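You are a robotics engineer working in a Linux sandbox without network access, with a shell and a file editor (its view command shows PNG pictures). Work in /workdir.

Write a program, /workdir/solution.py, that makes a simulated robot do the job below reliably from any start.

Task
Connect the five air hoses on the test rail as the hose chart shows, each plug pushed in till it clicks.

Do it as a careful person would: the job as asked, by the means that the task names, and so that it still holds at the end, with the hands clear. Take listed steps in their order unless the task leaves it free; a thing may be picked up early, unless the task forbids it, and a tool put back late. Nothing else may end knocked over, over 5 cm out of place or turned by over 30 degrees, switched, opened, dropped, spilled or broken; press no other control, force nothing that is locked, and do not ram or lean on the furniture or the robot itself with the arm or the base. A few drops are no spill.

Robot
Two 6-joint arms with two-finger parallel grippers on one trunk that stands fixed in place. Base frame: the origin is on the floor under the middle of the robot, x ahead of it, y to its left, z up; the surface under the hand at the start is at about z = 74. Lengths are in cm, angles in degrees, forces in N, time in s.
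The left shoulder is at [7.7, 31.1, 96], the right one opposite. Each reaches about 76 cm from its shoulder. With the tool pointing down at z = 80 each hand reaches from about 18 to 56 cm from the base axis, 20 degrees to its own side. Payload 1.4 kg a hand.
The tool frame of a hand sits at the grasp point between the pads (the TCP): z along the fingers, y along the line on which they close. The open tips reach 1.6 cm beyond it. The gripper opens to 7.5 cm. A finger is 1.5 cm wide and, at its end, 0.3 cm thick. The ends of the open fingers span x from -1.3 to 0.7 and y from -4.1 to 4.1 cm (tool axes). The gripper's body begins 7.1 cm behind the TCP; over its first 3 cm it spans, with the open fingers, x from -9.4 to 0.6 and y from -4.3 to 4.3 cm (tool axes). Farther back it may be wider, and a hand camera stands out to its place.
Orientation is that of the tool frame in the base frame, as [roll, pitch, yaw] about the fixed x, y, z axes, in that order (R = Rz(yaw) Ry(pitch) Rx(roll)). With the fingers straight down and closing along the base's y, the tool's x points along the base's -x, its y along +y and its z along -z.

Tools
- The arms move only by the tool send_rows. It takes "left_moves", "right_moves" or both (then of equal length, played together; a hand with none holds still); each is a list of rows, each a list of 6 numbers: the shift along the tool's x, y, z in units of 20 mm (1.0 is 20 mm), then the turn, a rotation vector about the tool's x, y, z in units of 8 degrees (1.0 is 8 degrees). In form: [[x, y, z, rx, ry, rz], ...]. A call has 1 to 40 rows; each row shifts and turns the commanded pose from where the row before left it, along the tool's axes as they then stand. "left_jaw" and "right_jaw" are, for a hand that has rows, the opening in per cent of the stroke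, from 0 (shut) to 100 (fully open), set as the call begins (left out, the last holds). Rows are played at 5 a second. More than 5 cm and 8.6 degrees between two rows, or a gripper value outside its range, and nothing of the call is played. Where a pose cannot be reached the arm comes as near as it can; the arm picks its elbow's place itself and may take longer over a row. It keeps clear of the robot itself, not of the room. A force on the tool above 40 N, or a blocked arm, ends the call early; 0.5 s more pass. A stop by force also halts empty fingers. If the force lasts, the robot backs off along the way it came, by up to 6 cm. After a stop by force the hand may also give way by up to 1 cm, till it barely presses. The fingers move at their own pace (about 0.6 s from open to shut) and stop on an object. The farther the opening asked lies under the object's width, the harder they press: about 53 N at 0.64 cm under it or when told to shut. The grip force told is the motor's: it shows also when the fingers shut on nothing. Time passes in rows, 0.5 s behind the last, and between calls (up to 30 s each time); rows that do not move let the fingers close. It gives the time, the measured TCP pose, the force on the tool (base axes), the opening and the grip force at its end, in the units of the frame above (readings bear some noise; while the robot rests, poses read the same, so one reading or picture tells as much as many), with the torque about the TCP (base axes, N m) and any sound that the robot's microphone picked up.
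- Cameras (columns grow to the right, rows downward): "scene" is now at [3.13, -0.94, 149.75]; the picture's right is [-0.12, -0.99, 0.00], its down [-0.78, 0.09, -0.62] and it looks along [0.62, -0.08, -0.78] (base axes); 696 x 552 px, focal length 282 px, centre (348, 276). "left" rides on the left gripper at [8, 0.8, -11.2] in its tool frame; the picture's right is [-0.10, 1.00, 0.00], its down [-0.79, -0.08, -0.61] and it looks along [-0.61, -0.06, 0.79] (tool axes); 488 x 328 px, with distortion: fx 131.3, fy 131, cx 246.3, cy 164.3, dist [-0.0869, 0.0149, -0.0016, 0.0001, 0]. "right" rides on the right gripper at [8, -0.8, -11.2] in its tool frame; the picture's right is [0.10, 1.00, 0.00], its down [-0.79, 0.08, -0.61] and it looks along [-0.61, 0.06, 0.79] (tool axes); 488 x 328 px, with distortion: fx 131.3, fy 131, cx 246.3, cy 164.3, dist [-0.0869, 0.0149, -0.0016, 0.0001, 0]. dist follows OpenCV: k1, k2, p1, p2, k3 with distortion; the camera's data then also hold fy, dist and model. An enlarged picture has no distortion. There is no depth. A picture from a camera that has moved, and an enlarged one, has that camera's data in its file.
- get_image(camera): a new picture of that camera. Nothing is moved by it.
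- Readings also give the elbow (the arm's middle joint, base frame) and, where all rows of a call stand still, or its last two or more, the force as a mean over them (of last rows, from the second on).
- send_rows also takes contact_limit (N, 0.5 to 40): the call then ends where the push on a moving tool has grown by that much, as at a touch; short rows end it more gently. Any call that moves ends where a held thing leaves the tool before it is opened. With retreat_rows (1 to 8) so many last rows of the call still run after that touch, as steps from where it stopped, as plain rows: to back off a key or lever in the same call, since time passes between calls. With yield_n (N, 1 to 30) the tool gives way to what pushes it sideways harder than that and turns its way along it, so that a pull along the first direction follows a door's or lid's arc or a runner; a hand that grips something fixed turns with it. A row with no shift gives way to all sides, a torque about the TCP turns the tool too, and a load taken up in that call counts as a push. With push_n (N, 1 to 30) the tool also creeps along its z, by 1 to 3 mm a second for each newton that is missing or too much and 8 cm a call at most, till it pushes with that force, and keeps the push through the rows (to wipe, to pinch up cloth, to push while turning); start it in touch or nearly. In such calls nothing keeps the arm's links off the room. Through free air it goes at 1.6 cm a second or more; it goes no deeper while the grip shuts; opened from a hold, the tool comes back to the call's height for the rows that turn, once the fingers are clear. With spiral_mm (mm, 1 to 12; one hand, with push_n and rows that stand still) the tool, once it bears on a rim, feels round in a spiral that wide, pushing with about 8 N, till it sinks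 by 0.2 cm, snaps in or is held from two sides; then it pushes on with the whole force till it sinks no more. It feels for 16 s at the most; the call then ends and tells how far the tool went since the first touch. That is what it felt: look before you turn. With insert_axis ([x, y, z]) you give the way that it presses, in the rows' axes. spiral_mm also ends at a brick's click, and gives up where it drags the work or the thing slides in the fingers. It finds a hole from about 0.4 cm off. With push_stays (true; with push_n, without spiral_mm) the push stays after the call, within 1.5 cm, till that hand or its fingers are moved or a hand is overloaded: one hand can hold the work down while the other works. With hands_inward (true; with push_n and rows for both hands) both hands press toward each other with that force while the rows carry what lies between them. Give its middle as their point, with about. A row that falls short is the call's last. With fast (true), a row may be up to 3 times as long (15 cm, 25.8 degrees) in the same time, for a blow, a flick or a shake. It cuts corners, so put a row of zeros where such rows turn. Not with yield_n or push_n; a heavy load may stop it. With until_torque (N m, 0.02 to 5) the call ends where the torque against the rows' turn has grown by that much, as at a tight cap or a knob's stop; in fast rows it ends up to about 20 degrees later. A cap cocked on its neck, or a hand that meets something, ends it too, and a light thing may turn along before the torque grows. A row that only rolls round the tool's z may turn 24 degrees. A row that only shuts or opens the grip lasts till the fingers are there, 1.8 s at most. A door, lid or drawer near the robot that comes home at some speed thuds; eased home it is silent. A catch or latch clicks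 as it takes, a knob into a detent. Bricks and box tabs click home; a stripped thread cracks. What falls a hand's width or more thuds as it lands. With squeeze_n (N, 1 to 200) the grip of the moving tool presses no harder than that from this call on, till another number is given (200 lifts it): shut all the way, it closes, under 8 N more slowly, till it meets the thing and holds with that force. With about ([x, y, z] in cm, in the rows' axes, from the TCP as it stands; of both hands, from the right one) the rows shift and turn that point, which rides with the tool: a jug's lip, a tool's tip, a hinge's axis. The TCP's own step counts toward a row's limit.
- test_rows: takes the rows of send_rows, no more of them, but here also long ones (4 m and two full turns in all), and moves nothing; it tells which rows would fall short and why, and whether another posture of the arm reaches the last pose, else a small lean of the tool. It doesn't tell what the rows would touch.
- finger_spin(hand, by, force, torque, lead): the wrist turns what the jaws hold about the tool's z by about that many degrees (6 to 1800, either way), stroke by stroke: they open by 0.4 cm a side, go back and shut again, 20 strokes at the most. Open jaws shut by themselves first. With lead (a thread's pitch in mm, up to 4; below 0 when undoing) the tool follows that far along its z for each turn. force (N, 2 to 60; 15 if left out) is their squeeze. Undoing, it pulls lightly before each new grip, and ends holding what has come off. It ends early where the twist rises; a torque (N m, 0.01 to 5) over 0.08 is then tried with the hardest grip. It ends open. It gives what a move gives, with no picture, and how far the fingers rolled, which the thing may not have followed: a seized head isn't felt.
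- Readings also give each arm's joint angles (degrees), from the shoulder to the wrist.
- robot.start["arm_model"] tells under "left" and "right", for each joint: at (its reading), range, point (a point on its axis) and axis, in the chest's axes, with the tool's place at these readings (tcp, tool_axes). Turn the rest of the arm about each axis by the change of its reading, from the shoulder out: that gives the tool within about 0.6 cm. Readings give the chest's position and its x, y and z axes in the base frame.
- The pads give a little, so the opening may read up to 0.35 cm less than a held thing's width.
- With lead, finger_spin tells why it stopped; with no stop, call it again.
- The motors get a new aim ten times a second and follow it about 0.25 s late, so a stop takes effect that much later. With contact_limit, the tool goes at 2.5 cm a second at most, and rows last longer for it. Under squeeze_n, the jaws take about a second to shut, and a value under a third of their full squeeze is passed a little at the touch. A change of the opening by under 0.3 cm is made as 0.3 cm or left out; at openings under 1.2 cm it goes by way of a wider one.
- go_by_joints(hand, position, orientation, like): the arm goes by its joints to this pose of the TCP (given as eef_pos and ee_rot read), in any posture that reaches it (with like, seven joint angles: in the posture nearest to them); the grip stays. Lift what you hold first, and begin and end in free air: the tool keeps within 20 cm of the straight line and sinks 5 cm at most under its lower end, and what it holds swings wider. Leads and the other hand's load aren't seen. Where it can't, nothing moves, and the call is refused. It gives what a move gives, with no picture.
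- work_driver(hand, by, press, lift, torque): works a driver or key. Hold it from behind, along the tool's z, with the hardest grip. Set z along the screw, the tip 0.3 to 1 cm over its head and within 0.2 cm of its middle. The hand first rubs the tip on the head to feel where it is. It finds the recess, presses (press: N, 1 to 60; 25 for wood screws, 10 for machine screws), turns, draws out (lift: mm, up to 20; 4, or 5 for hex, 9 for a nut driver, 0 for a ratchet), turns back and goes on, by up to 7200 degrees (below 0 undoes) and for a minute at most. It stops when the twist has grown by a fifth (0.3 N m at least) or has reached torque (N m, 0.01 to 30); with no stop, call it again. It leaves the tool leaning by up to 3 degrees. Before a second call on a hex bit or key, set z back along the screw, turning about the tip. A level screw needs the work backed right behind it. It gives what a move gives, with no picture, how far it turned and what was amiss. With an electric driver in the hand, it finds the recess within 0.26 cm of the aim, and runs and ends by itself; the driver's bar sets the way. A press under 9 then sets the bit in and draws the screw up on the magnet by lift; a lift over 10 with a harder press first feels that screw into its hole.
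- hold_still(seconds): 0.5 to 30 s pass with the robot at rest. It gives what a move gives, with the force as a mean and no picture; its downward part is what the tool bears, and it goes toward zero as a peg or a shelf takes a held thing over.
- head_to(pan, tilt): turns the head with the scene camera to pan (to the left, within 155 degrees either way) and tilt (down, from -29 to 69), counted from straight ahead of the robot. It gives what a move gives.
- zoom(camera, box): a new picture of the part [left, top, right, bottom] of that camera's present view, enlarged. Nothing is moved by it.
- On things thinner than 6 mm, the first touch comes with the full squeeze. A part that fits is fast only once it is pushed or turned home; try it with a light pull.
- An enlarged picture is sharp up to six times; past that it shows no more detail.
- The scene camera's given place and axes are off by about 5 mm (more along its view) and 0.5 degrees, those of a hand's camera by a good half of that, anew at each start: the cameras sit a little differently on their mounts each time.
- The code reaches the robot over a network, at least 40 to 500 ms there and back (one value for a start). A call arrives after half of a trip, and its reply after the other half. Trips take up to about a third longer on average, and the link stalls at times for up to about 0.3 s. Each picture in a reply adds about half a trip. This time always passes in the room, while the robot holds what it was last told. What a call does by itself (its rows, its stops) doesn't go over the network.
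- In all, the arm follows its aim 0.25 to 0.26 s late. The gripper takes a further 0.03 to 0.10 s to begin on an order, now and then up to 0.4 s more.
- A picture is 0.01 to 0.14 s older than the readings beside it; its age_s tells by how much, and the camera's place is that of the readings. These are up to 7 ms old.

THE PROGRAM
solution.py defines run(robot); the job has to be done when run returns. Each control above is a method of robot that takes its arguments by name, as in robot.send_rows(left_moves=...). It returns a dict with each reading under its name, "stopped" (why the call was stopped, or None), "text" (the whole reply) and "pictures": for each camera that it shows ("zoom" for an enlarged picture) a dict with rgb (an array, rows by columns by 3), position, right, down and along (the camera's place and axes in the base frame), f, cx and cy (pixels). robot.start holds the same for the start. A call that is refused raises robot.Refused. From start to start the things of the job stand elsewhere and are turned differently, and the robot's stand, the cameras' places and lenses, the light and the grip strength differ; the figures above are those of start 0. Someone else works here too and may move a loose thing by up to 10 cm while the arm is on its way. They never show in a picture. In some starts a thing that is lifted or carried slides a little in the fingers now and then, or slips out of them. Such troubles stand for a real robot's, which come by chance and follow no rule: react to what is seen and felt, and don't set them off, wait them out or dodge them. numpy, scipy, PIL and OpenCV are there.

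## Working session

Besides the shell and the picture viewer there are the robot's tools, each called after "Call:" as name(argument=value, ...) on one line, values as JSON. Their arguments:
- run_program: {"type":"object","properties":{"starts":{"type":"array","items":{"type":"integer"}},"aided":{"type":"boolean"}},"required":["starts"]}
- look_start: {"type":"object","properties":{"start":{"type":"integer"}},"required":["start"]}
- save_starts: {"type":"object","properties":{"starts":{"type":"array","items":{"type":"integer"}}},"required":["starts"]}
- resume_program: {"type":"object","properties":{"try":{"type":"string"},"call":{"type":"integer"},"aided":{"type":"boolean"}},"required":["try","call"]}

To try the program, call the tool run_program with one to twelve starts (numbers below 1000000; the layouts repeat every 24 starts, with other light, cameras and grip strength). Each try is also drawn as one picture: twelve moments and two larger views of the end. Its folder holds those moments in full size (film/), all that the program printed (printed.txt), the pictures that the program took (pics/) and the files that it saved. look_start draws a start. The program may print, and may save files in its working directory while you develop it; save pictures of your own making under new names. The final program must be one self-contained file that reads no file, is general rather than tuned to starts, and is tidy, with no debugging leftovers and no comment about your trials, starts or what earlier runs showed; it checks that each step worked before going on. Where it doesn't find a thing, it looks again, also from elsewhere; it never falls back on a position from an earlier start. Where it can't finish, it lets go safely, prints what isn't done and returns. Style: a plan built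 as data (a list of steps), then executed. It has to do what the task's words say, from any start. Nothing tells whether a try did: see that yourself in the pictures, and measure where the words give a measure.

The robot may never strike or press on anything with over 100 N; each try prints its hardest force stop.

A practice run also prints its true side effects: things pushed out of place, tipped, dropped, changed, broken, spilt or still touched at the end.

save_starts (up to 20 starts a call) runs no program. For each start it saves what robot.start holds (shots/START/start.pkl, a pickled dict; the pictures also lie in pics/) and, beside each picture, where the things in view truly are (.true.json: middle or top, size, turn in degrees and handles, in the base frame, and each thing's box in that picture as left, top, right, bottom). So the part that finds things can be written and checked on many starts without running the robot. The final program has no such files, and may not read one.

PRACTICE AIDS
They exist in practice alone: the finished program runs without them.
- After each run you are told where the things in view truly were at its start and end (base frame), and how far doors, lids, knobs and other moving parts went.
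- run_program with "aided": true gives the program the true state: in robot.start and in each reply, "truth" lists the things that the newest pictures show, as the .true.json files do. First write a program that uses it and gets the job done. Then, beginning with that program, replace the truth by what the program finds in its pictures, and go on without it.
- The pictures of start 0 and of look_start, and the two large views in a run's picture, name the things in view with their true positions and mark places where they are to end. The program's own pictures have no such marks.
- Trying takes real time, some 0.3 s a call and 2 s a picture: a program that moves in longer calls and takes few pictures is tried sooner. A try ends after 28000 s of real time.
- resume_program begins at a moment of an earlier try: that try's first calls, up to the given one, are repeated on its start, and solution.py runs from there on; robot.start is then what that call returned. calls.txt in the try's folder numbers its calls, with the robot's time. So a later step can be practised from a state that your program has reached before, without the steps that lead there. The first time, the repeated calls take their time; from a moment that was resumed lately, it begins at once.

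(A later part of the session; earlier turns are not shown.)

```bash
cd /workdir; cat dev/hand.py
```

```text
GRIP_TILT = 40.0
NEUTRAL = np.radians([0.0, 30.0, 100.0, 30.0, 90.0, 0.0])
GRIP_ALONG, GRIP_ABOVE = 0.5, 0.75
PLUG_WIDTH, HOSE_WIDTH = (1.3, 1.8), (0.2, 1.8)
STROKE = 7.5
FINGERTIP, SEEN_TIP = np.array([0.5, 0.0, 1.6]), np.array([0.65, 3.93, 1.28])
FINGER_EDGE = np.array([[-0.45, 0.0, 1.6], [-3.55, 0.0, -1.67]])
HAND_BALLS = np.array([[-0.4, 0.0, 0.2, 1.6], [-1.6, 0.0, -2.0, 2.7], [-3.2, 0.0, -4.8, 3.8], [-4.4, 0.0, -9.0, 5.2],
                       [-4.4, 0.0, -14.0, 4.8], [-4.4, 0.0, -19.0, 4.8], [3.5, 0.0, -11.8, 2.6], [8.7, 0.0, -12.0, 2.9]])


def fingertip_in(view, tip):
    """The pixel at which the dark finger ends, whose tip should be at about this place."""
    scale = view.scale_at(tip)
    across, along = np.meshgrid(np.arange(-1.6, 1.6, 0.02), np.arange(-1.3, 3.0, 0.02))
    down = unit(view.project(tip + [-0.1, 0.0, 0.0]) - view.project(tip))
    pixels = view.project(tip) + scale * (along[..., None] * down + across[..., None] * down[::-1] * [1, -1])
    light = cv2.GaussianBlur(sample(view.rgb, pixels).max(-1), (0, 0), 1.5)
    dark = light < 0.5 * (np.percentile(light[-40:], 25) + np.median(light[:60]))
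    dark = cv2.morphologyEx(dark.astype(np.uint8), cv2.MORPH_OPEN, disc(7))
    _, labels, stats, _ = cv2.connectedComponentsWithStats(dark)
    if len(stats) < 2:
        return np.zeros(2)
    finger = labels == 1 + np.argmax(stats[1:, cv2.CC_STAT_AREA])
    return pixels[finger & (along < along[finger].min() + 0.15)].mean(0)


class Hand(Arm):
    """An arm with its gripper, its camera and the plug it holds (in the tool's frame)."""

    def __init__(self, link, name):
        super().__init__(link, name)
        self.camera = link.picture(name)
        self.camera.pose = inverse(self.reading) @ self.camera.pose
        self.held, self.rolls, self.trail, self.way_out = None, None, [], []
        self.mount_shift, self.calibrated = np.zeros(3), False

    def look(self, point, magnification):
        """An enlarged view about a point of the tool's frame, with its camera's pose in that frame."""
        half = self.camera.size / (2.0 * magnification)
        middle = np.clip(self.camera.project(point), half, self.camera.size - half)
        view = self.link.zoom(self.name, np.r_[middle - half, middle + half])
        view.pose = shifted(inverse(self.reading) @ view.pose, self.mount_shift)
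        return view

    def see_fingers(self):
        """Corrects the camera's place by the open fingertips. Tells whether it saw them plainly."""
        tips = SEEN_TIP * [[1, 1, 1], [1, -1, 1]]
        view = self.look(tips.mean(0), 3.5)
        pixels = np.array([fingertip_in(view, tip) for tip in tips])
        fit = least_squares(lambda shift: (view.project(tips - shift) - pixels).ravel(), np.zeros(3))
        plain = np.abs(fit.fun).max() < 0.08 * view.scale_at(tips[0]) and np.linalg.norm(fit.x) < 2.2
        self.mount_shift += plain * fit.x
        return plain

    def see_plug(self, colour, guess, reach, doubts):
        """Measures a lying plug, from a guess in the base frame."""
        tool = self.true_pose()
        view = self.look(apply(inverse(tool), guess.middle), 6.0 if reach < 1.0 else 4.5)
        view.pose = tool @ view.pose
        plug, seen = fit_plug(view, colour, guess, reach, doubts)
        if seen < 0.5:
            raise Trouble("the plug is not where it was")
        return plug

    def see_hose(self, colour, points, place):
        """How far these points of a hose are seen from where they should be. place is the part that matters."""
        tool = self.true_pose()
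        view = self.look(apply(inverse(tool), place), 2.0)
        view.pose = tool @ view.pose
        scale = view.scale_at(place)
        ground = cv2.medianBlur(view.rgb.astype(np.uint8), int(6.0 * scale) | 1)
        rgb = (cv2.GaussianBlur(view.rgb, (0, 0), 1.0) + 4.0) / (ground + np.float32(4.0))
        share = np.clip((rgb.min(-1) - 1.06) / 0.2, 0, 1) if colour == "white" else likeness(rgb, colour)
        steps = np.arange(-4.4, 4.5, 0.2)
        shifts = np.array(list(product(steps, steps, np.arange(-1.2, 2.5, 0.4))))
        pixels = view.project(points[np.linalg.norm(points - place, axis=1) < 11.0] + shifts[:, None])
        scores = (sample(cv2.GaussianBlur(share, (0, 0), 0.12 * scale), pixels) * view.inside(pixels)).mean(1)
        best = np.argmax(scores - shifts ** 2 @ [0.006, 0.006, 0.05])
        DEBUG.update(hose=scores[best])
        if scores[best] < 0.3:
            raise Trouble("the hose is not where it was")
        return shifts[best] * [1.0, 1.0, 0.5]

    def take(self, plug):
        """Closes the fingers on a plug, which brings it to their middle."""
        self.close_on(PLUG_WIDTH)
        self.held, self.rolls = plug.carried(inverse(self.true_pose())), np.zeros(20)
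        self.held.rear[1] -= self.held.middle[1]

    def see_held(self, colour, reach, swing):
        """Measures how the plug sits in the fingers, where it may have slid by reach (cm) and swung by so many degrees."""
        upright = frame(tool_axes(0.0, GRIP_TILT), np.zeros(3))
        view = self.look(self.held.middle, 6.0)
        view.pose = upright @ view.pose
        plug = self.held.carried(upright)
        for _ in range(3):
            shoulder, seen = fit_plug(view, colour, plug, reach, [0.6 * reach, 0.15, 0.6 * reach, 0.1, 0.1], upright)
            if seen < 0.65 and reach < 1.2:
                reach, swing = 1.2, 5.0
                continue
            plug = aim_plug(view, shoulder, swing, self.rolls)
            if np.linalg.norm(plug.axis - shoulder.axis) < np.radians(3.0):
                break
        if seen < 0.4:
            raise Trouble("the plug is not seen in the fingers")
        self.held = plug.carried(inverse(upright))

    def holds_well(self):
        """Whether the plug sits so that it can be pushed home with the fingers clear of the rail."""
        tool = self.pose_with_tip(frame(np.eye(3), [PLUG_LENGTH, 0.0, 0.0]))
        along, _, above = tool[:3, 3]
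        tilt = np.degrees(np.arccos(-tool[2, 2]))
        return apply(tool, FINGER_EDGE)[:, 0].max() < 3.0 and along > -0.3 and above < 1.5 and tilt < GRIP_TILT + 13.0

    def see_rail(self, rail, point, magnification):
        """Corrects what the arm knows of its true pose by the print on the rail. Tells whether it saw the print."""
        tool = self.true_pose()
        view = self.look(apply(inverse(tool), point), magnification)
        found = rail.locate_camera(view, tool @ view.pose, 1.8 if self.calibrated else 2.8)
        if found is not None:
            self.learn(found @ inverse(view.pose))
        return found is not None

    def balls(self, joints):
        """Centres and radii of balls that cover the gripper, the camera and the forearm."""
        pose, pivots, _ = self.chain(joints + self.bias[:6])
        forearm = [pivots[3] + share * (pivots[2] - pivots[3]) for share in (0.0, 0.3, 0.6, 1.0)]
        return np.vstack([apply(pose, HAND_BALLS[:, :3]), forearm]) + self.bias[6:], np.r_[HAND_BALLS[:, 3], [6.0] * 4]

    def reaches(self, pose, seed=NEUTRAL, slack=0.0):
        """The joint angles for a true pose, or None where the arm misses it by more than this slack (cm)."""
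        joints, miss = self.joints_for(pose, seed)
        return joints if miss < slack + 0.05 else None

    def strain(self, places, heading, tilt=GRIP_TILT):
        """How awkward it is to work at these places with this heading: 0 is easy, 2 is about the limit."""
        wrist = places - (24.0 * np.sin(np.radians(tilt)) - 4.4 * np.cos(np.radians(tilt))) * level(heading) - self.pivots[0]
        twist = wrap(heading - np.degrees(np.arctan2(wrist[..., 1], wrist[..., 0])))
        return ((np.hypot(wrist[..., 0], wrist[..., 1]) - 34.0) / 14.0) ** 2 + (twist / 80.0) ** 2

    def route(self, start, goal):
        count = int(np.degrees(np.abs(goal - start).max()) / 7.0) + 1
        return [start + (goal - start) * (i + 1) / count for i in range(count)]

    def travel(self, joints, **options):
        """Goes far, by turning each joint evenly."""
        self.sag = np.zeros(6)
        self.play_joints(self.route(self.joints, joints), **options)

    def carry(self, path, **options):
        """Carries what the hand holds through these joint angles, and keeps them in mind as the way back."""
        self.trail += path
        self.play_joints(path, **options)

    def carry_back(self):
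        """Goes back the way it has carried, to where it took hold."""
        self.play_joints(self.trail[self.nearest(self.trail)::-1], pace=1.5)

    def nearest(self, path):
        """The index of the joint angles on a path that the arm is nearest to."""
        return int(np.argmin(np.linalg.norm(np.array(path) - self.joints, axis=1)))

    def settle(self, pose, share):
        """Comes to rest at a true pose, and makes up for this share of the sag that is left from now on."""
        joints = self.joints_for(pose)[0]
        self.play_joints(self.shaken(joints))
        self.sag += share * np.clip(joints - self.joints, -0.03, 0.03)

    def hover(self, pose, height, aside=np.zeros(3)):
        """Comes down to this height above a pose, by a way so far aside, and makes up for the sag from now on."""
        path = self.path_through(*(shifted(pose, share * aside + (height + rise) * UP) for share, rise in ((1, 2.0), (1, 1.0), (0, 1.0), (0, 0.0))))
        self.play_joints(path, pace=1.5)
        self.sag += 0.8 * np.clip(path[-1] - self.joints, -0.04, 0.04)

    def set_down(self, pose, press, tolerance):
        """Lowers the open fingers gently to a pose on the table, and once more where they come to stand off it or above it."""
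        offset = np.zeros(3)
        for _ in range(4):
            self.move(shifted(pose, offset + 0.8 * UP), pace=0.8)
            with suppress(Stopped):
                self.move(shifted(pose, offset - press * UP), pace=0.3)
            miss = difference(pose, self.true_pose())[:3]
            DEBUG.setdefault('miss', []).append(miss)
            if miss[2] < -0.6:
                offset, press = offset + 0.4 * miss * [1, 1, 0], min(press + 0.7, 2.0)
            elif np.linalg.norm(miss[:2]) > tolerance:
                offset = offset + 0.9 * miss * [1, 1, 0]
            else:
                return

    def close_on(self, widths):
        with suppress(Stopped):
            self.open_to(0.0)
        if self.link.reply["stopped"]:
            self.open_to(0.0)
        if not widths[0] < self.read("opening") < widths[1]:
            raise Trouble("the fingers did not close on it")
        self.trail = [self.joints]

    def open_to(self, opening):
        self.play([], jaw=100.0 * opening / STROKE, rest=4)

    def let_go(self, opening):
        self.held, self.trail = None, []
        self.open_to(opening)

    def pose_with_tip(self, goal):
        """The pose of the tool at which the held plug's tip has this pose."""
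        side = unit(np.cross(np.cross(self.held.axis, [0.0, 1.0, 0.0]), self.held.axis))
        return goal @ inverse(frame(np.column_stack([self.held.axis, side, np.cross(self.held.axis, side)]), self.held.tip))

    def rock_in(self, pose, direction, force, angle):
        """Pushes the held plug with this force while it rocks about its tip in a dying spiral."""
        joints = self.joints_for(pose)[0]
        tip = apply(pose, self.held.tip)
        wrench = np.r_[direction, np.cross(tip - pose[:3, 3], direction)]
        lead = self.chain(joints)[2].T @ wrench / 100.0 / STIFFNESS
        path = [joints + share * force * lead for share in (1 / 3, 2 / 3, 1.0)]
        ramp = path[::-1] + [joints]
        for i, size in enumerate(np.radians(np.linspace(angle, 1.0, 24))):
            rock = turn(size * axes_along(direction)[:, 1:] @ [np.cos(i * np.pi / 4), np.sin(i * np.pi / 4)])
            path.append(self.joints_for(frame(rock, tip - rock @ tip) @ pose, joints)[0] + force * lead)
        self.play_joints(path + ramp, pace=4.5)
```

```bash
cd /workdir; cat dev/geo.py dev/plug.py dev/layout.py
```

```text
import re
from collections import namedtuple
from contextlib import suppress
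from itertools import product

import numpy as np
import cv2
from scipy.optimize import least_squares
from scipy.spatial.transform import Rotation

UP = np.array([0.0, 0.0, 1.0])


def unit(v):
    v = np.asarray(v, float)
    return v / np.linalg.norm(v, axis=-1, keepdims=True)


def turn(vector):
    """Rotation matrix of a rotation vector (radians)."""
    return cv2.Rodrigues(np.asarray(vector, float))[0]


def turn_of(matrix):
    """Rotation vector (radians) of a rotation matrix."""
    sine = 0.5 * np.array([matrix[2, 1] - matrix[1, 2], matrix[0, 2] - matrix[2, 0], matrix[1, 0] - matrix[0, 1]])
    size = np.linalg.norm(sine) + 1e-12
    return sine / size * np.arctan2(size, 0.5 * (np.trace(matrix) - 1.0))


def frame(rotation, position):
    pose = np.eye(4)
    pose[:3, :3], pose[:3, 3] = rotation, position
    return pose


def inverse(pose):
    return frame(pose[:3, :3].T, -pose[:3, :3].T @ pose[:3, 3])


def apply(pose, points):
    return np.asarray(points, float) @ pose[:3, :3].T + pose[:3, 3]


def shifted(pose, shift):
    return frame(pose[:3, :3], pose[:3, 3] + shift)


def difference(goal, pose):
    """The shift and the turn (base axes) that take a pose to the goal."""
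    return np.r_[goal[:3, 3] - pose[:3, 3], turn_of(goal[:3, :3] @ pose[:3, :3].T)]


def squared_up(matrix):
    u, _, v = np.linalg.svd(np.asarray(matrix, float))
    return u @ v


def wrap(degrees):
    return (degrees + 180.0) % 360.0 - 180.0


def level(heading):
    """Level unit vector with this heading (degrees)."""
    return np.array([np.cos(np.radians(heading)), np.sin(np.radians(heading)), 0.0])


def heading_of(vector):
    return float(np.degrees(np.arctan2(vector[1], vector[0])))


def axes_along(direction):
    """Axes with x along the direction and y level."""
    x = unit(direction)
    y = unit(np.cross(UP, x))
    return np.column_stack([x, y, np.cross(x, y)])


def tool_axes(heading, tilt, roll=0.0):
    """Fingers down, leaning by tilt towards the heading, then rolled about the heading."""
    ahead = level(heading)
    y = np.cross(UP, ahead)
    z = np.sin(np.radians(tilt)) * ahead - np.cos(np.radians(tilt)) * UP
    return turn(ahead * np.radians(roll)) @ np.column_stack([np.cross(y, z), y, z])


class View:
    """A picture without distortion, with its camera's pose."""

    def __init__(self, picture):
        self.rgb = np.asarray(picture["rgb"], np.float32)
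        self.pose = frame(squared_up(np.column_stack([picture["right"], picture["down"], picture["along"]])),
                          picture["position"])
        self.f = float(picture["f"])
        self.centre = np.array([picture["cx"], picture["cy"]], float)
        self.size = np.array(self.rgb.shape[1::-1])

    def project(self, points, pose=None):
        local = apply(inverse(self.pose if pose is None else pose), points)
        return self.centre - 0.5 + self.f * local[..., :2] / np.maximum(local[..., 2:], 0.1)

    def ray(self, pixels):
        xy = (np.asarray(pixels, float) + 0.5 - self.centre) / self.f
        return np.concatenate([xy, np.ones(xy.shape[:-1] + (1,))], -1) @ self.pose[:3, :3].T

    def at_height(self, pixels, z):
        ray = self.ray(pixels)
        return self.pose[:3, 3] + ray * (z - self.pose[2, 3]) / np.minimum(ray[..., 2:], -1e-3)

    def inside(self, pixels, margin=1):
        return np.all((pixels >= margin) & (pixels <= self.size - 1 - margin), axis=-1)

    def scale_at(self, point):
        """Pixels per cm at a point."""
        return self.f / max(apply(inverse(self.pose), point)[2], 1.0)


def sample(image, pixels):
    """Bilinear samples of an image at an array of pixel places with two leading axes."""
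    pixels = np.asarray(pixels, np.float32)
    return cv2.remap(image, pixels[..., 0], pixels[..., 1], cv2.INTER_LINEAR, borderMode=cv2.BORDER_REPLICATE)


def peak_of(scores):
    """Best score of a map and its place (column, row) to a fraction of a cell."""
    row, col = np.unravel_index(np.argmax(scores), scores.shape)
    place = np.array([col, row], float)
    for axis, (line, at) in enumerate(((scores[row], col), (scores[:, col], row))):
        if 0 < at < len(line) - 1:
            bend = line[at - 1] - 2 * line[at] + line[at + 1]
            place[axis] += 0.5 * (line[at - 1] - line[at + 1]) / min(bend, -1e-9)
    return float(scores[row, col]), place



PLUG_LENGTH = 4.3
BODY_RADIUS, HOSE_RADIUS = 0.85, 0.3
BODY_MIDDLE, BODY_END = 1.3, 2.3
HEX_END, HEX_APOTHEM = 3.1, 0.74
DEBUG = {}
BODY_PROFILE = ((0.0, 0.48), (0.4, BODY_RADIUS), (BODY_END, BODY_RADIUS))
HUES = {"red": (0.62, 0.2, 0.18), "yellow": (0.48, 0.4, 0.12), "green": (0.22, 0.5, 0.28),
        "blue": (0.17, 0.29, 0.54), "white": (0.333, 0.333, 0.333), "brass": (0.46, 0.345, 0.195)}

Outline = namedtuple("Outline", "points pixels normals crease front flank")


def ring(along, radius, angles):
    """Points round a plug, in its own frame."""
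    return np.column_stack([np.full(len(angles), along - BODY_MIDDLE), radius * np.cos(angles), radius * np.sin(angles)])


class Plug:
    """Where a plug is: the middle of its rear end and the direction of its pin."""

    def __init__(self, rear, axis):
        self.rear, self.axis = np.asarray(rear, float), unit(axis)

    def at(self, along):
        return self.rear + np.multiply.outer(along, self.axis)

    @property
    def middle(self):
        return self.at(BODY_MIDDLE)

    @property
    def tip(self):
        return self.at(PLUG_LENGTH)

    @property
    def heading(self):
        return heading_of(self.axis)

    @property
    def pose(self):
        return frame(axes_along(self.axis), self.middle)

    def carried(self, pose):
        return Plug(apply(pose, self.rear), pose[:3, :3] @ self.axis)

    def eased(self):
        """The plug as far as the hand should follow its slope: not a slight one, and hardly one that points up."""
        slope = np.interp(self.axis[2], [-0.4, -0.04, 0.08, 0.2], [-0.4, 0.0, 0.0, 0.08])
        return self.nudged([0.0, 0.0, 0.0, 0.0, slope - self.axis[2]])

    def nudged(self, change):
        """The plug shifted along, to the side and up, and swung to the side and up."""
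        axis = unit(self.pose[:3, :3] @ np.r_[1.0, change[3:]])
        return Plug(apply(self.pose, change[:3]) - BODY_MIDDLE * axis, axis)

    def outline(self, view, tool=None):
        """The coloured body's outline and its shoulder's crease. Of a plug in a tool, only the rear that its fingers leave free."""
        def pixels_of(points):
            return view.project(apply(self.pose, points))

        rings = np.vstack([ring(*step, np.linspace(0, 2 * np.pi, 90, endpoint=False)) for step in BODY_PROFILE])
        hull = cv2.convexHull(pixels_of(rings).astype(np.float32), returnPoints=False)[:, 0]
        hull = rings[np.r_[hull, hull[0]]]
        run = np.r_[0.0, np.cumsum(np.linalg.norm(np.diff(pixels_of(hull), axis=0), axis=1))]
        outer = np.column_stack([np.interp(np.linspace(0, run[-1], 64, endpoint=False), run, column) for column in hull.T])
        eye = apply(inverse(self.pose), view.pose[:3, 3])
        arcs = [np.arctan2(eye[2], eye[1]) + np.linspace(-half, half, 13) for half in (1.5, 0.8)]
        points = np.vstack([outer] + [ring(*step, arc) for step, arc in zip(BODY_PROFILE, arcs)])
        tangents = np.vstack([np.roll(outer, 1, 0) - np.roll(outer, -1, 0), ring(BODY_MIDDLE, 0.1, np.ravel(arcs) + np.pi / 2)])
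        pixels = pixels_of(points)
        normals = unit(pixels_of(points + 0.1 * tangents) - pixels)[:, ::-1] * [1, -1]
        normals *= np.sign(((pixels - pixels[:64].mean(0)) * normals).sum(1, keepdims=True))
        crease, front = np.arange(len(points)) >= 64, points[:, 0] > BODY_END - BODY_MIDDLE - 0.01
        flank = pixels_of(points * [0.0, 0.95, 1.0] - [0.1, 0.0, 0.0])
        shown = np.full(len(points), True)
        if tool is not None:
            shown = ~front & ((np.abs(points[:, 1]) < 0.72) | (apply(inverse(tool) @ self.pose, points)[:, 0] > 0.55))
        return Outline(*(part[shown] for part in (points, pixels, normals, crease, front, flank)))


def tones(rgb):
    """Hue (the shares of red, green and blue) and a weighted brightness of each pixel."""
    total = rgb.sum(-1, keepdims=True) + 18.0
    return np.concatenate([(rgb + 6.0) / total, 0.22 * np.log(total)], -1).astype(np.float32)


def edge_scores(tone, outline, colour, gap, shifts, carried=0.0):
    """How much the outline's points, shifted by these pixels, look like the plug's edge.

    The rear is known by its colour. The flank's sheen hides that, so the front is where the flank's own tone ends.
    """
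    pixels = outline.pixels + shifts
    inner, outer = sample(tone, pixels - gap * outline.normals), sample(tone, pixels + gap * outline.normals)
    flank = sample(tone, outline.flank + carried * shifts + 0 * pixels)
    off_in, off_out = (np.linalg.norm(side[..., :3] - HUES[colour], axis=-1) for side in (inner, outer))
    step = np.maximum(off_out - off_in, 0)
    step = np.where(outline.crease, 1.5 * np.linalg.norm(inner - outer, axis=-1), step)
    if colour == "white":
        lighter = inner[..., 3] - outer[..., 3]
        shading = np.abs(inner - sample(tone, pixels - 2.5 * gap * outline.normals))[..., 3]
        step = step + 5.0 * np.maximum(np.maximum(lighter, -0.5 * lighter) - 0.7 * shading, 0)
    ended = 2.0 * np.maximum(np.linalg.norm(outer - flank, axis=-1) - 1.5 * np.linalg.norm(inner - flank, axis=-1), 0)
    coloured = np.exp(-(off_in / (0.08 if colour == "white" else 0.25)) ** 2)
    return np.where(outline.front, ended / (0.12 + ended), coloured * step / (0.12 + step))


def fit_plug(view, colour, guess, reach, doubts, tool=None):
    """Fits a plug to its outline, from a guess that is off by up to reach (cm) across the view.

    doubts tell how far the guess may be off along, to the side and up (cm), and swung to the side and up (degrees).
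    Returns the plug and the share of its outline that was seen.
    """
    tone = tones(cv2.GaussianBlur(view.rgb, (0, 0), 0.9))
    scale = view.scale_at(guess.middle)
    doubts = np.r_[doubts[:3], np.radians(doubts[3:])]

    def refined(change):
        for window in (0.24, 0.16, 0.1, 0.07):
            outline = guess.nudged(change).outline(view, tool)
            points, pixels, normals = outline[:3]
            offsets = np.linspace(-window, window, 29)[:, None]
            scores = edge_scores(tone, outline, colour, max(0.035 * scale, 1.3), scale * offsets[..., None] * normals)
            peak = offsets[np.argmax(scores * (1 - 0.2 * (offsets / window) ** 2), 0), 0]
            weights = scores ** 4 * (np.abs(offsets - peak) < 0.06) + 1e-12
            edges = pixels + scale * normals * np.average(offsets + 0 * weights, 0, weights)[:, None]
            trust = np.clip(scores.max(0) / 0.25, 0, 1)

            def misses(x):
                return ((view.project(apply(guess.nudged(x).pose, points)) - edges) * normals).sum(1) / scale

            slopes = np.column_stack([(misses(change + step) - misses(change)) / 1e-3 for step in 1e-3 * np.eye(5)])
            for _ in range(4):
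                miss = misses(change)
                weighted = slopes.T * trust ** 2 / ((0.2 * window + 0.02) ** 2 + miss ** 2)
                change = change - np.linalg.solve(weighted @ slopes + np.diag(doubts ** -2.0),
                                                  weighted @ miss + change / doubts ** 2)
        seen = float(np.mean((np.abs(misses(change)) < 0.045) & (trust > 0.6)))
        return seen - 0.005 * np.sum((change / doubts) ** 2), seen, change

    steps = np.arange(-reach, reach + 0.01, 0.06)
    shifts = np.stack(np.meshgrid(steps[np.abs(steps) < 2.5 * doubts[1]], steps), -1).reshape(-1, 2)
    scores = edge_scores(tone, guess.outline(view, tool), colour, 0.1 * scale, scale * shifts[:, None], 1.0).mean(1)
    starts = [np.zeros(5)]
    for _ in range(3):
        shift = shifts[np.argmax(scores)]
        scores[np.linalg.norm(shifts - shift, axis=1) < 0.25] = 0.0
        starts.append(np.r_[guess.pose[:3, :3].T @ view.pose[:3, :2] @ shift, 0.0, 0.0])
    _, seen, change = max(map(refined, starts), key=lambda fit: fit[0])
    return guess.nudged(change), seen


def aim_plug(view, plug, doubt, rolls):
    """Finds where a held plug points, by the front of its body and the brass hexagon's corners beyond it.

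    doubt (degrees) is how far it may have swung. rolls sums up, from picture to picture, how the hexagon may be turned.
    """
    tone = tones(cv2.GaussianBlur(view.rgb, (0, 0), 0.8))
    scale, shoulder = view.scale_at(plug.middle), BODY_PROFILE[1][0]
    eye = apply(inverse(plug.pose), view.pose[:3, 3])
    angles = np.arctan2(eye[2], eye[1]) + np.linspace(-0.8, 0.8, 33)
    steps = np.radians(np.arange(-7.5, 7.6, 0.3))
    swings = np.stack(np.meshgrid(steps[10:-10], steps), -1).reshape(-1, 1, 2)

    def edge(along, radii):
        """A ring round the plug at each swing: its pixels, its normals and the tones inside and outside of it."""
        pixels, centre = view.project(apply(plug.pose, ring(along, radii, angles))), view.project(plug.at(along))
        normals = unit(np.gradient(pixels, axis=0))[:, ::-1] * [1, -1]
        normals *= np.sign(((pixels - centre) * normals).sum(1, keepdims=True))
        slopes = (view.project(plug.at(along) + 0.01 * plug.pose[:3, 1:3].T) - centre) / 0.01
        pixels = pixels + (along - shoulder) * swings @ slopes
        return pixels, normals, *(sample(tone, pixels + way * 0.028 * scale * normals) for way in (-1, 1))

    def contrast(one, other):
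        step = np.linalg.norm(one - other, axis=-1)
        return step / (0.08 + step)

    def past(pixels, nearer):
        """Whether these pixels stand out beyond those of a nearer ring, which would hide them."""
        return np.clip(((pixels - nearer) * outward).sum(-1) / (0.05 * scale), 0, 1)

    front, outward, inner, outer = edge(BODY_END, BODY_RADIUS)
    body = contrast(inner, outer) * past(front, edge(shoulder, BODY_RADIUS + 0.05)[0])
    body = (body - 0.5 * contrast(inner, edge(BODY_MIDDLE + 0.2, BODY_RADIUS)[2])).mean(1)
    body -= 0.01 * ((swings[:, 0] / np.radians(doubt)) ** 2).sum(1)
    scores = []
    for roll in np.linspace(0.0, np.pi / 3, len(rolls), endpoint=False):
        pixels, _, inner, outer = edge(HEX_END, HEX_APOTHEM / np.cos((angles - roll) % (np.pi / 3) - np.pi / 6))
        brassy = np.clip(0.6 + (inner[..., 0] - inner[..., 2]) / 0.12, 0, 1)
        scores.append(body + (past(pixels, front) * (brassy * contrast(inner, outer) - 0.15)).mean(1))
    rolls[:] = 0.7 * rolls + np.max(scores, 1)
    axis = unit(plug.pose[:3, :3] @ np.r_[1.0, swings[np.argmax(scores[np.argmax(rolls)]), 0]])
    DEBUG.update(score=scores[np.argmax(rolls)].max(), roll=np.argmax(rolls) * 60 / len(rolls), own=np.argmax(np.max(scores, 1)) * 60 / len(rolls))
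    return Plug(plug.at(shoulder) - shoulder * axis, axis)


MAP_RES = 8.0
MAP_CORNER = np.array([20.0, -64.0])
MAP_SIZE = np.array([72.0, 128.0])
CHART_HEIGHT = 32.0
STAND_FRONT, STAND_TOP = 15.0, 92.0
RAIL_BOXES = [((-3.9, 46.9), (-6.6, 0.3), -3.6), ((-2.4, 45.1), (-6.4, 0.0), 4.4), ((-0.8, 44.9), (-5.6, -0.7), 8.4),
              ((0.8, 3.4), (-4.4, -1.8), 10.7), ((33.4, 36.0), (-4.4, -1.8), 10.7), ((40.2, 45.0), (-5.0, -1.4), 10.7)]


def disc(diameter):
    size = int(diameter) | 1
    return cv2.getStructuringElement(cv2.MORPH_ELLIPSE, (size, size))


def distances(mask):
    """How far (cm) each cell of the map is from the nearest marked one."""
    return cv2.distanceTransform((~mask).astype(np.uint8), cv2.DIST_L2, 5) / MAP_RES


def likeness(rgb, colour):
    """How much each pixel of a white-balanced picture has this colour, from 0 to 1."""
    hue = (rgb + 0.02) / (rgb.sum(-1, keepdims=True) + 0.06) - 1 / 3
    wanted = np.array(HUES[colour], np.float32) - 1 / 3
    along = hue @ wanted / (wanted @ wanted)
    across = np.linalg.norm(hue - along[..., None] * wanted, axis=-1) / np.linalg.norm(wanted)
    return (np.clip(along, 0, 1) * np.exp(-(across / (0.1 + 0.2 * np.abs(along))) ** 2)).astype(np.float32)


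class Layout:
    """The table as seen from above: where each colour lies, and how high the things are that must not be hit."""

    def __init__(self, views, rail, filled):
        self.views, self.rail, self.eye = views, rail, views[0].pose[:3, 3]
        self.z = rail.table_z + BODY_RADIUS
        cols, rows = np.meshgrid(*(np.arange(int(size * MAP_RES)) for size in MAP_SIZE))
        self.places = self.place(np.stack([cols, rows], -1))
        total, cover = 0.0, 0.0
        for view in views:
            pixels = view.project(self.places)
            inside = view.inside(pixels)[..., None]
            total, cover = total + inside * sample(view.rgb, pixels), cover + inside
        rgb = total / np.maximum(cover, 1)
        near = (cover[..., 0] > 0) & (np.abs(self.places[..., 0] - 38) < 8) & (np.abs(self.places[..., 1]) < 45)
        self.balance = np.median(rgb[near], axis=0)
        self.rgb = cv2.GaussianBlur((rgb / self.balance).astype(np.float32), (0, 0), 0.7)
        hidden = self.behind(RAIL_BOXES[:3] + RAIL_BOXES[5:])
        chart = self.find_chart(hidden)
        self.shares = {colour: likeness(self.rgb, colour) * ~chart for colour in HUES if colour != "white"}
        self.shares["blue"] *= ~self.behind([((-2.4, 45.1), (0.0, 0.1), 2.0)])
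        ground = cv2.medianBlur(np.clip(100 * self.rgb.min(-1), 0, 255).astype(np.uint8), int(6 * MAP_RES) | 1) / 100.0
        self.to_edge = distances((ground < 0.42) & ~hidden)
        self.shares["white"] = self.whiteness(ground) * ~(hidden | chart) * (self.to_edge > 1.5)
        heights = np.where(chart, CHART_HEIGHT, 0.0)
        u, out, _ = np.moveaxis(rail.coordinates(self.places), -1, 0)
        plugged = [((PORTS[port] - 0.9, PORTS[port] + 0.9), (0.0, 3.3), 0.9) for port in filled]
        for (first, last), (back, front), top in RAIL_BOXES + plugged:
            box = (u > first) & (u < last) & (out > back) & (out < front)
            heights[box] = np.maximum(heights[box], PORT_HEIGHT + top)
        self.plugged = [self.seen_at(rail.point(PORTS[port], 3.1 - BODY_MIDDLE), self.z) for port in filled]
        self.levels = np.unique(heights)[1:]
        self.gaps = [distances(heights >= top) for top in self.levels]

    def place(self, cells):
        xy = MAP_CORNER + np.asarray(cells) / MAP_RES
        return np.concatenate([xy, np.full(xy.shape[:-1] + (1,), self.z)], -1)

    @staticmethod
    def cell(points):
        return (np.asarray(points)[..., :2] - MAP_CORNER) * MAP_RES

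    def seen_at(self, points, z):
        """Where the camera's rays through these points pass this height."""
        rays = points - self.eye
        return self.eye + rays * (z - self.eye[2]) / rays[..., 2:]

    def behind(self, boxes):
        """The cells that these parts of the rail hide from the camera."""
        mask = np.zeros(self.places.shape[:2], np.uint8)
        for along, depth, top in boxes:
            corners = self.rail.point(*np.meshgrid(along, depth, (-PORT_HEIGHT, top))).reshape(-1, 3)
            corners = self.cell(self.seen_at(corners, self.z))
            cv2.fillConvexPoly(mask, cv2.convexHull(np.round(corners).astype(np.int32)), 1)
        return cv2.dilate(mask, disc(0.6 * MAP_RES)) > 0

    def find_chart(self, hidden):
        """The cells covered by the chart, the one large bright sheet behind the rail."""
        beyond = self.rail.coordinates(self.places)[..., 1] < -6.0
        bright = ((self.rgb.min(-1) > 1.0) & (self.rgb.mean(-1) > 1.15) & beyond & ~hidden).astype(np.uint8)
        solid = cv2.morphologyEx(bright, cv2.MORPH_OPEN, disc(1.1 * MAP_RES))
        solid = cv2.morphologyEx(solid, cv2.MORPH_CLOSE, disc(1.5 * MAP_RES))
        _, labels, stats, _ = cv2.connectedComponentsWithStats(solid)
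        mask = np.zeros_like(solid)
        if len(stats) > 1:
            largest = labels == 1 + np.argmax(stats[1:, cv2.CC_STAT_AREA])
            cv2.fillConvexPoly(mask, cv2.convexHull(cv2.findNonZero(largest.astype(np.uint8))), 1)
        return cv2.dilate(mask, disc(1.2 * MAP_RES)) > 0

    def whiteness(self, ground):
        light = self.rgb.min(-1)
        grey = np.exp(-((self.rgb.max(-1) - light) / (0.3 * light + 0.01)) ** 2)
        return (np.clip((light / np.maximum(ground, 0.55) - 1.12) / 0.3, 0, 1) * grey).astype(np.float32)

    def read(self, image, points):
        cells = self.cell(points)
        return sample(image, cells.reshape(-1, *cells.shape[-2:])).reshape(cells.shape[:-1])

    def clearance(self, centres, radii):
        """The least gap between these balls and the rail, the chart or the robot's own stand."""
        above = centres[..., 2] - self.rail.table_z
        gaps = [np.hypot(self.read(gap, centres), np.maximum(above - top, 0)) for gap, top in zip(self.gaps, self.levels)]
        gaps.append(np.hypot(np.maximum(centres[..., 0] - STAND_FRONT, 0), np.maximum(centres[..., 2] - STAND_TOP, 0)))
        return (np.min(gaps, 0) - radii).min(-1)

    def to_others(self, colour):
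        """How far each cell is from the hoses of other colours."""
        others = np.max([share for name, share in self.shares.items() if name not in (colour, "brass")], 0)
        return distances(cv2.morphologyEx((others > 0.5).astype(np.uint8), cv2.MORPH_OPEN, disc(3)) > 0)

    def plugs(self, colour):
        """The plugs of this colour that lie on the table, the plainest first."""
        share = self.shares[colour]
        bulk = cv2.filter2D(share, -1, disc(1.4 * MAP_RES) / disc(1.4 * MAP_RES).sum())
        rows, cols = np.nonzero((bulk > 0.62) & (self.places[..., 0] < 84))
        if len(rows) == 0:
            return []
        best = np.argsort(-bulk[rows, cols])[:3000:2]
        middles, headings = np.column_stack([cols, rows])[best], np.radians(np.arange(0, 360, 7.5))
        ahead = np.column_stack([np.cos(headings), np.sin(headings)])

        def mean(image, alongs, sides):
            return np.mean([sample(image, middles[:, None] + MAP_RES * (along * ahead + side * ahead[:, ::-1] * [-1, 1]))
                            for along in alongs for side in sides], 0)

        brass = cv2.dilate(self.shares["brass"], disc(3))
        body = mean(share, (-0.5, 0.0, 0.5), (-0.55, 0.55)) - 0.5 * mean(share, (-0.5, 0.5), (-1.5, 1.5))
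        hose = mean(cv2.dilate(share, disc(3)), (-2.2, -2.8, -3.4), (0.0,)) - mean(share, (-2.2, -2.8), (-1.0, 1.0))
        pin = mean(brass, (1.7, 2.2, 2.6), (0.0,)) - 0.5 * mean(brass, (2.6,), (-1.1, 1.1)) - mean(share, (2.2, 3.6), (0.0,))
        scores, found = body + 0.5 * hose + 0.6 * pin, []
        for place in self.plugged:
            scores[np.linalg.norm(middles - self.cell(place), axis=1) < 1.4 * MAP_RES] = 0.0
        while len(found) < 2 and scores.max() > 1.3:
            spot, way = np.unravel_index(np.argmax(scores), scores.shape)
            axis = np.r_[ahead[way], 0.0]
            found.append(Plug(self.place(middles[spot]) - BODY_MIDDLE * axis, axis))
            scores[np.linalg.norm(middles - middles[spot], axis=1) < 1.6 * MAP_RES] = 0.0
        return found

    def hose(self, colour):
        """Places along the bare hose, a centimetre apart, each with the hose's heading there."""
        share = self.shares[colour]
        smooth = cv2.GaussianBlur(share, (0, 0), 0.4 * MAP_RES)
        xx, xy, yy = (cv2.Sobel(smooth, -1, dx, dy) * (0.4 * MAP_RES) ** 2 / 4 for dx, dy in ((2, 0), (1, 1), (0, 2)))
        spread = np.hypot(xx - yy, 2 * xy)
        ridge = spread - np.abs(xx + yy + spread)
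        bulky = cv2.dilate((smooth > 0.75).astype(np.uint8), disc(2.4 * MAP_RES)) > 0
        _, labels, stats, _ = cv2.connectedComponentsWithStats((smooth > 0.2).astype(np.uint8))
        long = np.hypot(*stats[:, 2:4].T)[labels] > 5.0 * MAP_RES
        rows, cols = np.nonzero((ridge > 0.17) & (share > 0.5) & long & ~bulky & (self.places[..., 0] < 84))
        order = np.argsort(-ridge[rows, cols])
        taken, spots = np.zeros(share.shape, np.uint8), []
        for row, col in zip(rows[order], cols[order]):
            if not taken[row, col]:
                cv2.circle(taken, (int(col), int(row)), int(MAP_RES), 1, -1)
                place = self.seen_at(self.places[row, col], self.rail.table_z + HOSE_RADIUS)
                spots.append((place, 0.5 * np.degrees(np.arctan2(2 * xy[row, col], xx[row, col] - yy[row, col]))))
        return spots
```

```bash
cd /workdir; cat dev/arm.py dev/dbg.py dev/exp20.py dev/b.sh dev/mk.sh dev/rd.sh
```

```text
STIFFNESS = np.array([80.0, 80.0, 80.0, 12.0, 12.0, 12.0])
STICTION = np.radians([0.4, 0.65, 0.55, 0.45, 0.5, 0.45]) * [1, 1, -1, 1, 1, 1]
JOINT_MARGINS = (4.0, 4.0, 22.0, 4.0, 10.0, 4.0)
STILL = [0.0] * 6


class Trouble(Exception):
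    """Something did not work as it should."""


class Stopped(Trouble):
    """A move ended early."""


class Link:
    """The connection to the robot, with its latest readings and the number of clicks it has heard."""

    def __init__(self, robot):
        self.robot, self.reply, self.clicks = robot, robot.start, 0

    def call(self, name, **arguments):
        try:
            self.reply = getattr(self.robot, name)(**arguments)
        except self.robot.Refused as refusal:
            raise Trouble(f"the robot refused: {refusal}") from refusal
        self.clicks += bool(re.search("heard:.*(snap|click)", self.reply["text"]))
        return self.reply

    def picture(self, camera):
        return View(self.robot.get_image(camera=camera)["pictures"][camera])

    def zoom(self, camera, box):
        return View(self.robot.zoom(camera=camera, box=[int(round(edge)) for edge in box])["pictures"]["zoom"])


class Arm:
    """One arm. It tracks its command, and learns how far its readings are from where it truly is."""

    def __init__(self, link, name):
        self.link, self.name = link, name
        self.side = 1.0 if name == "left" else -1.0
        start = link.robot.start
        model = start["arm_model"][name]
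        chest = frame(np.transpose(start["chest axes"]), start["chest position"])
        self.real = np.linalg.norm(model["axis"], axis=1) > 0.5
        self.home = np.radians(model["at"])[self.real]
        self.limits = np.radians(np.array(model["range"])[self.real] + np.outer(JOINT_MARGINS, [1, -1])).T
        self.pivots = apply(chest, np.array(model["point"])[self.real])
        self.axes = unit(np.array(model["axis"])[self.real]) @ chest[:3, :3].T
        self.tool = chest @ frame(squared_up(np.transpose(model["tool_axes"])), model["tcp"])
        self.aim = self.reading
        self.bias, self.sag = np.zeros(9), np.zeros(6)
        self.doubt = np.diag(np.r_[np.radians([0.7, 0.9, 0.9, 2.0, 2.0, 2.0]), 0.4, 0.6, 0.6] ** 2)

    def read(self, key):
        return self.link.reply[f"{self.name}_{key}"]

    @property
    def reading(self):
        return frame(Rotation.from_euler("xyz", self.read("ee_rot"), degrees=True).as_matrix(), self.read("eef_pos"))

    @property
    def joints(self):
        return self.solve(self.reading, np.radians(self.read("joint angles"))[self.real])[0]

    def chain(self, joints):
        """The tool's pose, the joints' places and the Jacobian at these joint angles."""
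        rotation, shift = np.eye(3), np.zeros(3)
        pivots, axes = np.empty((6, 3)), np.empty((6, 3))
        for i, angle in enumerate(joints - self.home):
            pivots[i], axes[i] = rotation @ self.pivots[i] + shift, rotation @ self.axes[i]
            rotation = rotation @ turn(self.axes[i] * angle)
            shift = pivots[i] - rotation @ self.pivots[i]
        pose = frame(rotation, shift) @ self.tool
        return pose, pivots, np.vstack([np.cross(axes, pose[:3, 3] - pivots).T, axes.T])

    def solve(self, pose, joints, bias=0.0):
        """Joint readings for a pose of the tool, searched from these, and by how much (cm) they miss it."""
        weights = np.array([1.0, 1.0, 1.0, 20.0, 20.0, 20.0])
        for _ in range(30):
            now, _, jacobian = self.chain(joints + bias)
            miss, jacobian = weights * difference(pose, now), weights[:, None] * jacobian
            pull = jacobian.T @ miss
            jacobian *= np.where(pull > 0, joints < self.limits[1], joints > self.limits[0])
            step = np.linalg.solve(jacobian.T @ jacobian + np.eye(6), jacobian.T @ miss)
            moved = np.clip(joints + step * min(1.0, 0.5 / (np.abs(step).max() + 1e-9)), *self.limits)
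            if np.abs(moved - joints).max() < 2e-5 + 1e-3 * np.linalg.norm(miss):
                break
            joints = moved
        return joints, float(np.linalg.norm(miss))

    def true_pose(self, joints=None):
        joints = self.joints if joints is None else joints
        return shifted(self.chain(joints + self.bias[:6])[0], self.bias[6:])

    def joints_for(self, pose, seed=None):
        """The joint readings at which the tool truly has this pose, and the miss."""
        return self.solve(shifted(pose, -self.bias[6:]), self.joints if seed is None else seed, self.bias[:6])

    def learn(self, pose):
        """Takes in that the tool truly has this pose now."""
        joints = self.joints
        self.doubt += np.diag(np.r_[np.full(6, np.radians(0.15)), np.full(3, 0.1)] ** 2)
        slopes = np.hstack([self.chain(joints + self.bias[:6])[2], np.eye(6, 3)])
        noise = np.diag([0.02, 0.02, 0.02, 0.002, 0.002, 0.002]) ** 2
        gain = self.doubt @ slopes.T @ np.linalg.inv(slopes @ self.doubt @ slopes.T + noise)
        for _ in range(2):
            self.bias += gain @ difference(pose, self.true_pose(joints))
        self.doubt -= gain @ slopes @ self.doubt

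    def play(self, aims, pace=2.5, jaw=None, rest=0, **options):
        """Commands the tool through these poses, by pace (cm) a row at most."""
        rows, lead = [], inverse(self.reading) @ self.aim
        for aim in aims:
            step = difference(aim, self.aim)
            spin = self.aim[:3, :3].T @ step[3:]
            count = int(max(np.linalg.norm(step[:3]) / pace, np.degrees(np.linalg.norm(spin)) / min(3 * pace, 8.0))) + 1
            for i in range(count):
                axes = self.aim[:3, :3] @ turn(spin * i / count)
                rows.append((np.r_[axes.T @ step[:3] / 2.0, np.degrees(spin) / 8.0] / count).tolist())
            self.aim = aim
        rows += [STILL] * rest
        if jaw is not None:
            options[self.name + "_jaw"] = jaw
        for first in range(0, len(rows), 40):
            reply = self.link.call("send_rows", **{self.name + "_moves": rows[first:first + 40]}, **options)
            if reply["stopped"]:
                self.aim = self.reading
                raise Stopped(f"the {self.name} arm stopped: {reply['stopped']}")
            if "out of reach" in reply["text"]:
                self.aim = self.reading @ lead
                raise Stopped(f"the {self.name} arm fell short")

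    def jump(self, pose):
        """Lets the robot find its own way to a pose in free air."""
        angles = Rotation.from_matrix(pose[:3, :3]).as_euler("xyz", degrees=True)
        self.link.call("go_by_joints", hand=self.name, position=pose[:3, 3].tolist(), orientation=angles.tolist())
        self.aim = pose

    def play_joints(self, path, **options):
        self.play([self.chain(joints + self.sag)[0] for joints in path], **options)

    def path_through(self, *poses):
        """The joint angles for a row of true poses of the tool."""
        path = [self.joints]
        for pose in poses:
            path.append(self.joints_for(pose, path[-1])[0])
        return path[1:]

    def move(self, *poses, **options):
        self.play_joints(self.path_through(*poses), **options)

    @staticmethod
    def shaken(joints):
        """A dying shake about these angles, which leaves no joint stuck short of its command."""
        return [joints + STICTION * size * (-1) ** i for i, size in enumerate(np.linspace(2.0, 0.7, 8)) for _ in range(3)] + [joints]


import pickle, time
np.set_printoptions(precision=2, suppress=True, linewidth=170)
LOG = []
import builtins
DBGFILE = []
def print(*a):
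    if not DBGFILE: DBGFILE.append(open('dbg.txt', 'w'))
    builtins.print(*a, file=DBGFILE[0], flush=True)
    if str(a[0]).startswith(('plug_', 'Not done', 'All five', 'find_rail', 'calibrate', 'inspect')): builtins.print(*a)
TRUTH = [None]
TAG = ['']
_call = Link.call
NCALL = [0]
def extra(r):
    return [l[:200] for l in r['text'].split('\n') if l.strip() and not l.startswith(('time_s','left_','right_','chest','head','stops so far','left joints','right joints'))]
def call(self, name, **a):
    r = _call(self, name, **a); NCALL[0] += 1
    if name == 'send_rows' and extra(r): print('   !', extra(r))
    return r
Link.call = call
_pic = Link.picture
def pic(self, camera):
    NCALL[0] += 1
    return _pic(self, camera)
Link.picture = pic
def _zoom(self, camera, box):
    z = self.robot.zoom(camera=camera, box=[int(round(edge)) for edge in box]); NCALL[0] += 1
    TRUTH[0] = z.get('truth')
    p = dict(z['pictures']['zoom']); ok, jpg = cv2.imencode('.png', p['rgb']); p['rgb'] = jpg
    LOG.append(dict(tag=TAG[0], call=NCALL[0], cam=camera, pic=p, truth=z.get('truth'), r={k: v for k, v in self.reply.items() if k not in ('pictures', 'truth')}))
    return View(z['pictures']['zoom'])
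Link.zoom = _zoom
def tplugs(col):
    return [t for t in TRUTH[0] or [] if t['name'] == col + ' plug']
def tshow(t): return f"{t['centre']} {wrap(t['yaw']+90):.0f} {t['tilt']}"
def tnear(col, p):
    T = tplugs(col)
    return tshow(min(T, key=lambda t: np.linalg.norm(t['centre'] - p.at(2.15)))) if T else ''
def pshow(p): return f"{p.at(2.15)} {p.heading:.0f} {90 + np.degrees(np.arcsin(p.axis[2])):.0f}"
def savelog(): pickle.dump(LOG, open('log.pkl', 'wb'))
_see = Hand.see_plug
def see(self, colour, guess, reach, doubts):
    TAG[0] = f"lying {colour}"
    tool = self.true_pose()
    try: return _see(self, colour, guess, reach, doubts)
    finally:
        p, q = DEBUG['plug'], DEBUG['seen']
        LOG[-1].update(tool=tool, reading=self.reading, mount=self.mount_shift.copy(), guess=(guess.rear, guess.axis), fit=(p.rear, p.axis), reach=reach, doubts=doubts, seen=q)
        d = apply(inverse(guess.pose), p.middle)
        print(f" [{len(LOG)-1}] {TAG[0]} q{q:.2f} d{d} {pshow(p)} | {tnear(colour, p)}")
        TAG[0] = ''
Hand.see_plug = see
_sh = Hand.see_hose
def seehose(self, colour, points, place):
    TAG[0] = f"hose {colour}"; r = None
    try:
        r = _sh(self, colour, points, place); return r
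    finally:
        TAG[0] = ''; LOG[-1].update(tool=self.true_pose(), reading=self.reading, mount=self.mount_shift.copy(), points=points, place=place, shift=r)
        print(f" [{len(LOG)-1}] hose score {DEBUG['hose']:.2f} shift {r}")
Hand.see_hose = seehose
_sf = Hand.see_fingers
def seef(self):
    TAG[0] = 'fingers'; r = _sf(self); TAG[0] = ''; print(f" [{len(LOG)-1}] fingers", self.name, r, tool_axes(0, 40) @ self.mount_shift); return r
Hand.see_fingers = seef
_co = Hand.close_on
def co(self, w):
    try: _co(self, w)
    finally: print('   closed', self.read('opening'), 'miss', *DEBUG.pop('miss', []), self.read('contact_force'))
Hand.close_on = co
_fit = fit_plug
def fit_plug(*a, **k):
    r = _fit(*a, **k); DEBUG['plug'], DEBUG['seen'] = r; return r
_held = Hand.see_held
def seeh(self, colour, reach, swing):
    TAG[0] = f"held {colour}"; tool = self.true_pose(); g = self.held.carried(tool)
    try: _held(self, colour, reach, swing)
    finally:
        TAG[0] = ''; p = self.held.carried(tool)
        LOG[-1].update(tool=tool, reading=self.reading, mount=self.mount_shift.copy(), guess=(g.rear, g.axis), fit=(p.rear, p.axis), reach=reach, seen=DEBUG['seen'])
        d = apply(inverse(g.pose), p.tip) - apply(inverse(g.pose), g.tip)
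        T = self.pose_with_tip(frame(np.eye(3), [PLUG_LENGTH, 0, 0]))
        if reach > 0.7 or np.abs(d).max() > 0.15 or DEBUG['seen'] < 0.6 or DEBUG['score'] < 0.4:
            print(f" [{len(LOG)-1}] held q{DEBUG['seen']:.2f} sc{DEBUG['score']:.2f} r{DEBUG['roll']:.0f}/{DEBUG['own']:.0f} d{d} s{T[0,3]:.2f} a{T[2,3]:.2f} t{np.degrees(np.arccos(-T[2,2])):.0f} {pshow(p)} | {tnear(colour, p)}")
Hand.see_held = seeh
_rail = Hand.see_rail
def seer(self, rail, point, m):
    TAG[0] = 'rail'; before = self.true_pose(); ok = _rail(self, rail, point, m); TAG[0] = ''
    e = difference(self.true_pose(), before)
    LOG[-1].update(tool=before, reading=self.reading, mount=self.mount_shift.copy(), after=self.true_pose())
    if not ok or np.abs(e[:3]).max() > 0.3 or np.abs(e[3:]).max() > 0.03: print(f" [{len(LOG)-1}] rail", ok, e[:3], np.degrees(e[3:]))
    return ok
Hand.see_rail = seer
_tip = Job.tip_place
def tip(self, hand, colour, u, *a):
    p = _tip(self, hand, colour, u, *a); w = hand.held.carried(hand.true_pose())
    print(f" c{NCALL[0]} tip {p} hd {w.heading - self.rail.heading:.1f} p {np.degrees(np.arcsin(w.axis[2])):.1f} | {tnear(colour, w)}")
    return p
Job.tip_place = tip
def gshow(g): return f"{g.hand.name} {'plug' if g.plug else 'hose'} at {np.round(g.pose[:3,3],1)} hd {wrap(heading_of(g.pose[:3,1])-90):.0f} tilt {np.degrees(np.arccos(-g.pose[2,2])):.0f} open {g.opening:.1f} cost {g.cost:.1f}"
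_grip = Job.grip
def grip(self, g, colour, *a):
    print(f"c{NCALL[0]} TAKE {colour} {gshow(g)} |", [tshow(t) for t in tplugs(colour)], *a)
    _grip(self, g, colour, *a)
Job.grip = grip
_tr = Job.transfer
def tr(self, planner, pair):
    if pair: print(f"c{NCALL[0]} TRANSFER {gshow(pair[0])} -> {gshow(pair[1])[10:]} trail {planner.trailing(pair[0])[:2]} |", [tshow(t) for t in tplugs(planner.colour)])
    _tr(self, planner, pair)
Job.transfer = tr
_fh = Job.find_hose
def fh(self, colour):
    TAG[0] = 'table'; r = _fh(self, colour); TAG[0] = ''; LOG[-1].update(filled=dict(self.filled), rail=self.rail.pose, colour=colour)
    print(f"c{NCALL[0]} [{len(LOG)-1}] FOUND {colour}", [pshow(p) + f" s{r.side_of(p):.0f} {'free' if r.lies_free(p) else 'TANGLED'}" for p in r.plugs], len(r.spots), 'spots', f"t={self.link.reply['time_s']:.0f}")
    return r
Job.find_hose = fh
_fr = Job.find_rail
def fr(self):
    TAG[0] = 'survey'; _fr(self); TAG[0] = ''; LOG[-1].update(rail=self.rail.pose); print('RAIL', self.rail.pose[:3,3], f'{self.rail.heading:.1f}')
Job.find_rail = fr


TRIES, ROUNDS = 3, 2
_run = run
_ji = Job.__init__
JOB = []
def ji(self, robot): _ji(self, robot); JOB.append(self)
Job.__init__ = ji
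_insp = Job.inspect
def insp(self):
    TAG[0] = 'final'; _insp(self); TAG[0] = ''; LOG[-1].update(filled=dict(self.filled), rail=self.rail.pose)
    print('INSPECT', len(self.filled), 'time', self.link.reply['time_s'], 100 * self.rail.warp)
Job.inspect = insp
def run(robot):
    try: _run(robot)
    finally: savelog()
cd /workdir/dev; ./mk.sh geo.py rail.py plug.py layout.py arm.py hand.py plan.py job.py main.py dbg.py ${1:-exp20.py}; cd ..; python -c "import solution"; date
#!/bin/bash
cd /workdir/dev; cat "$@" > /workdir/solution.py
# rd.sh RUN_START [pattern]  : brief log
grep -v "^   ! \['stops so far[^']*'\]$" /workdir/runs/$1/dbg.txt | sed "s/, 'stops so far[^']*'//; s/'stops so far[^']*', //; s/  */ /g" | cut -c1-${W:-175}
```

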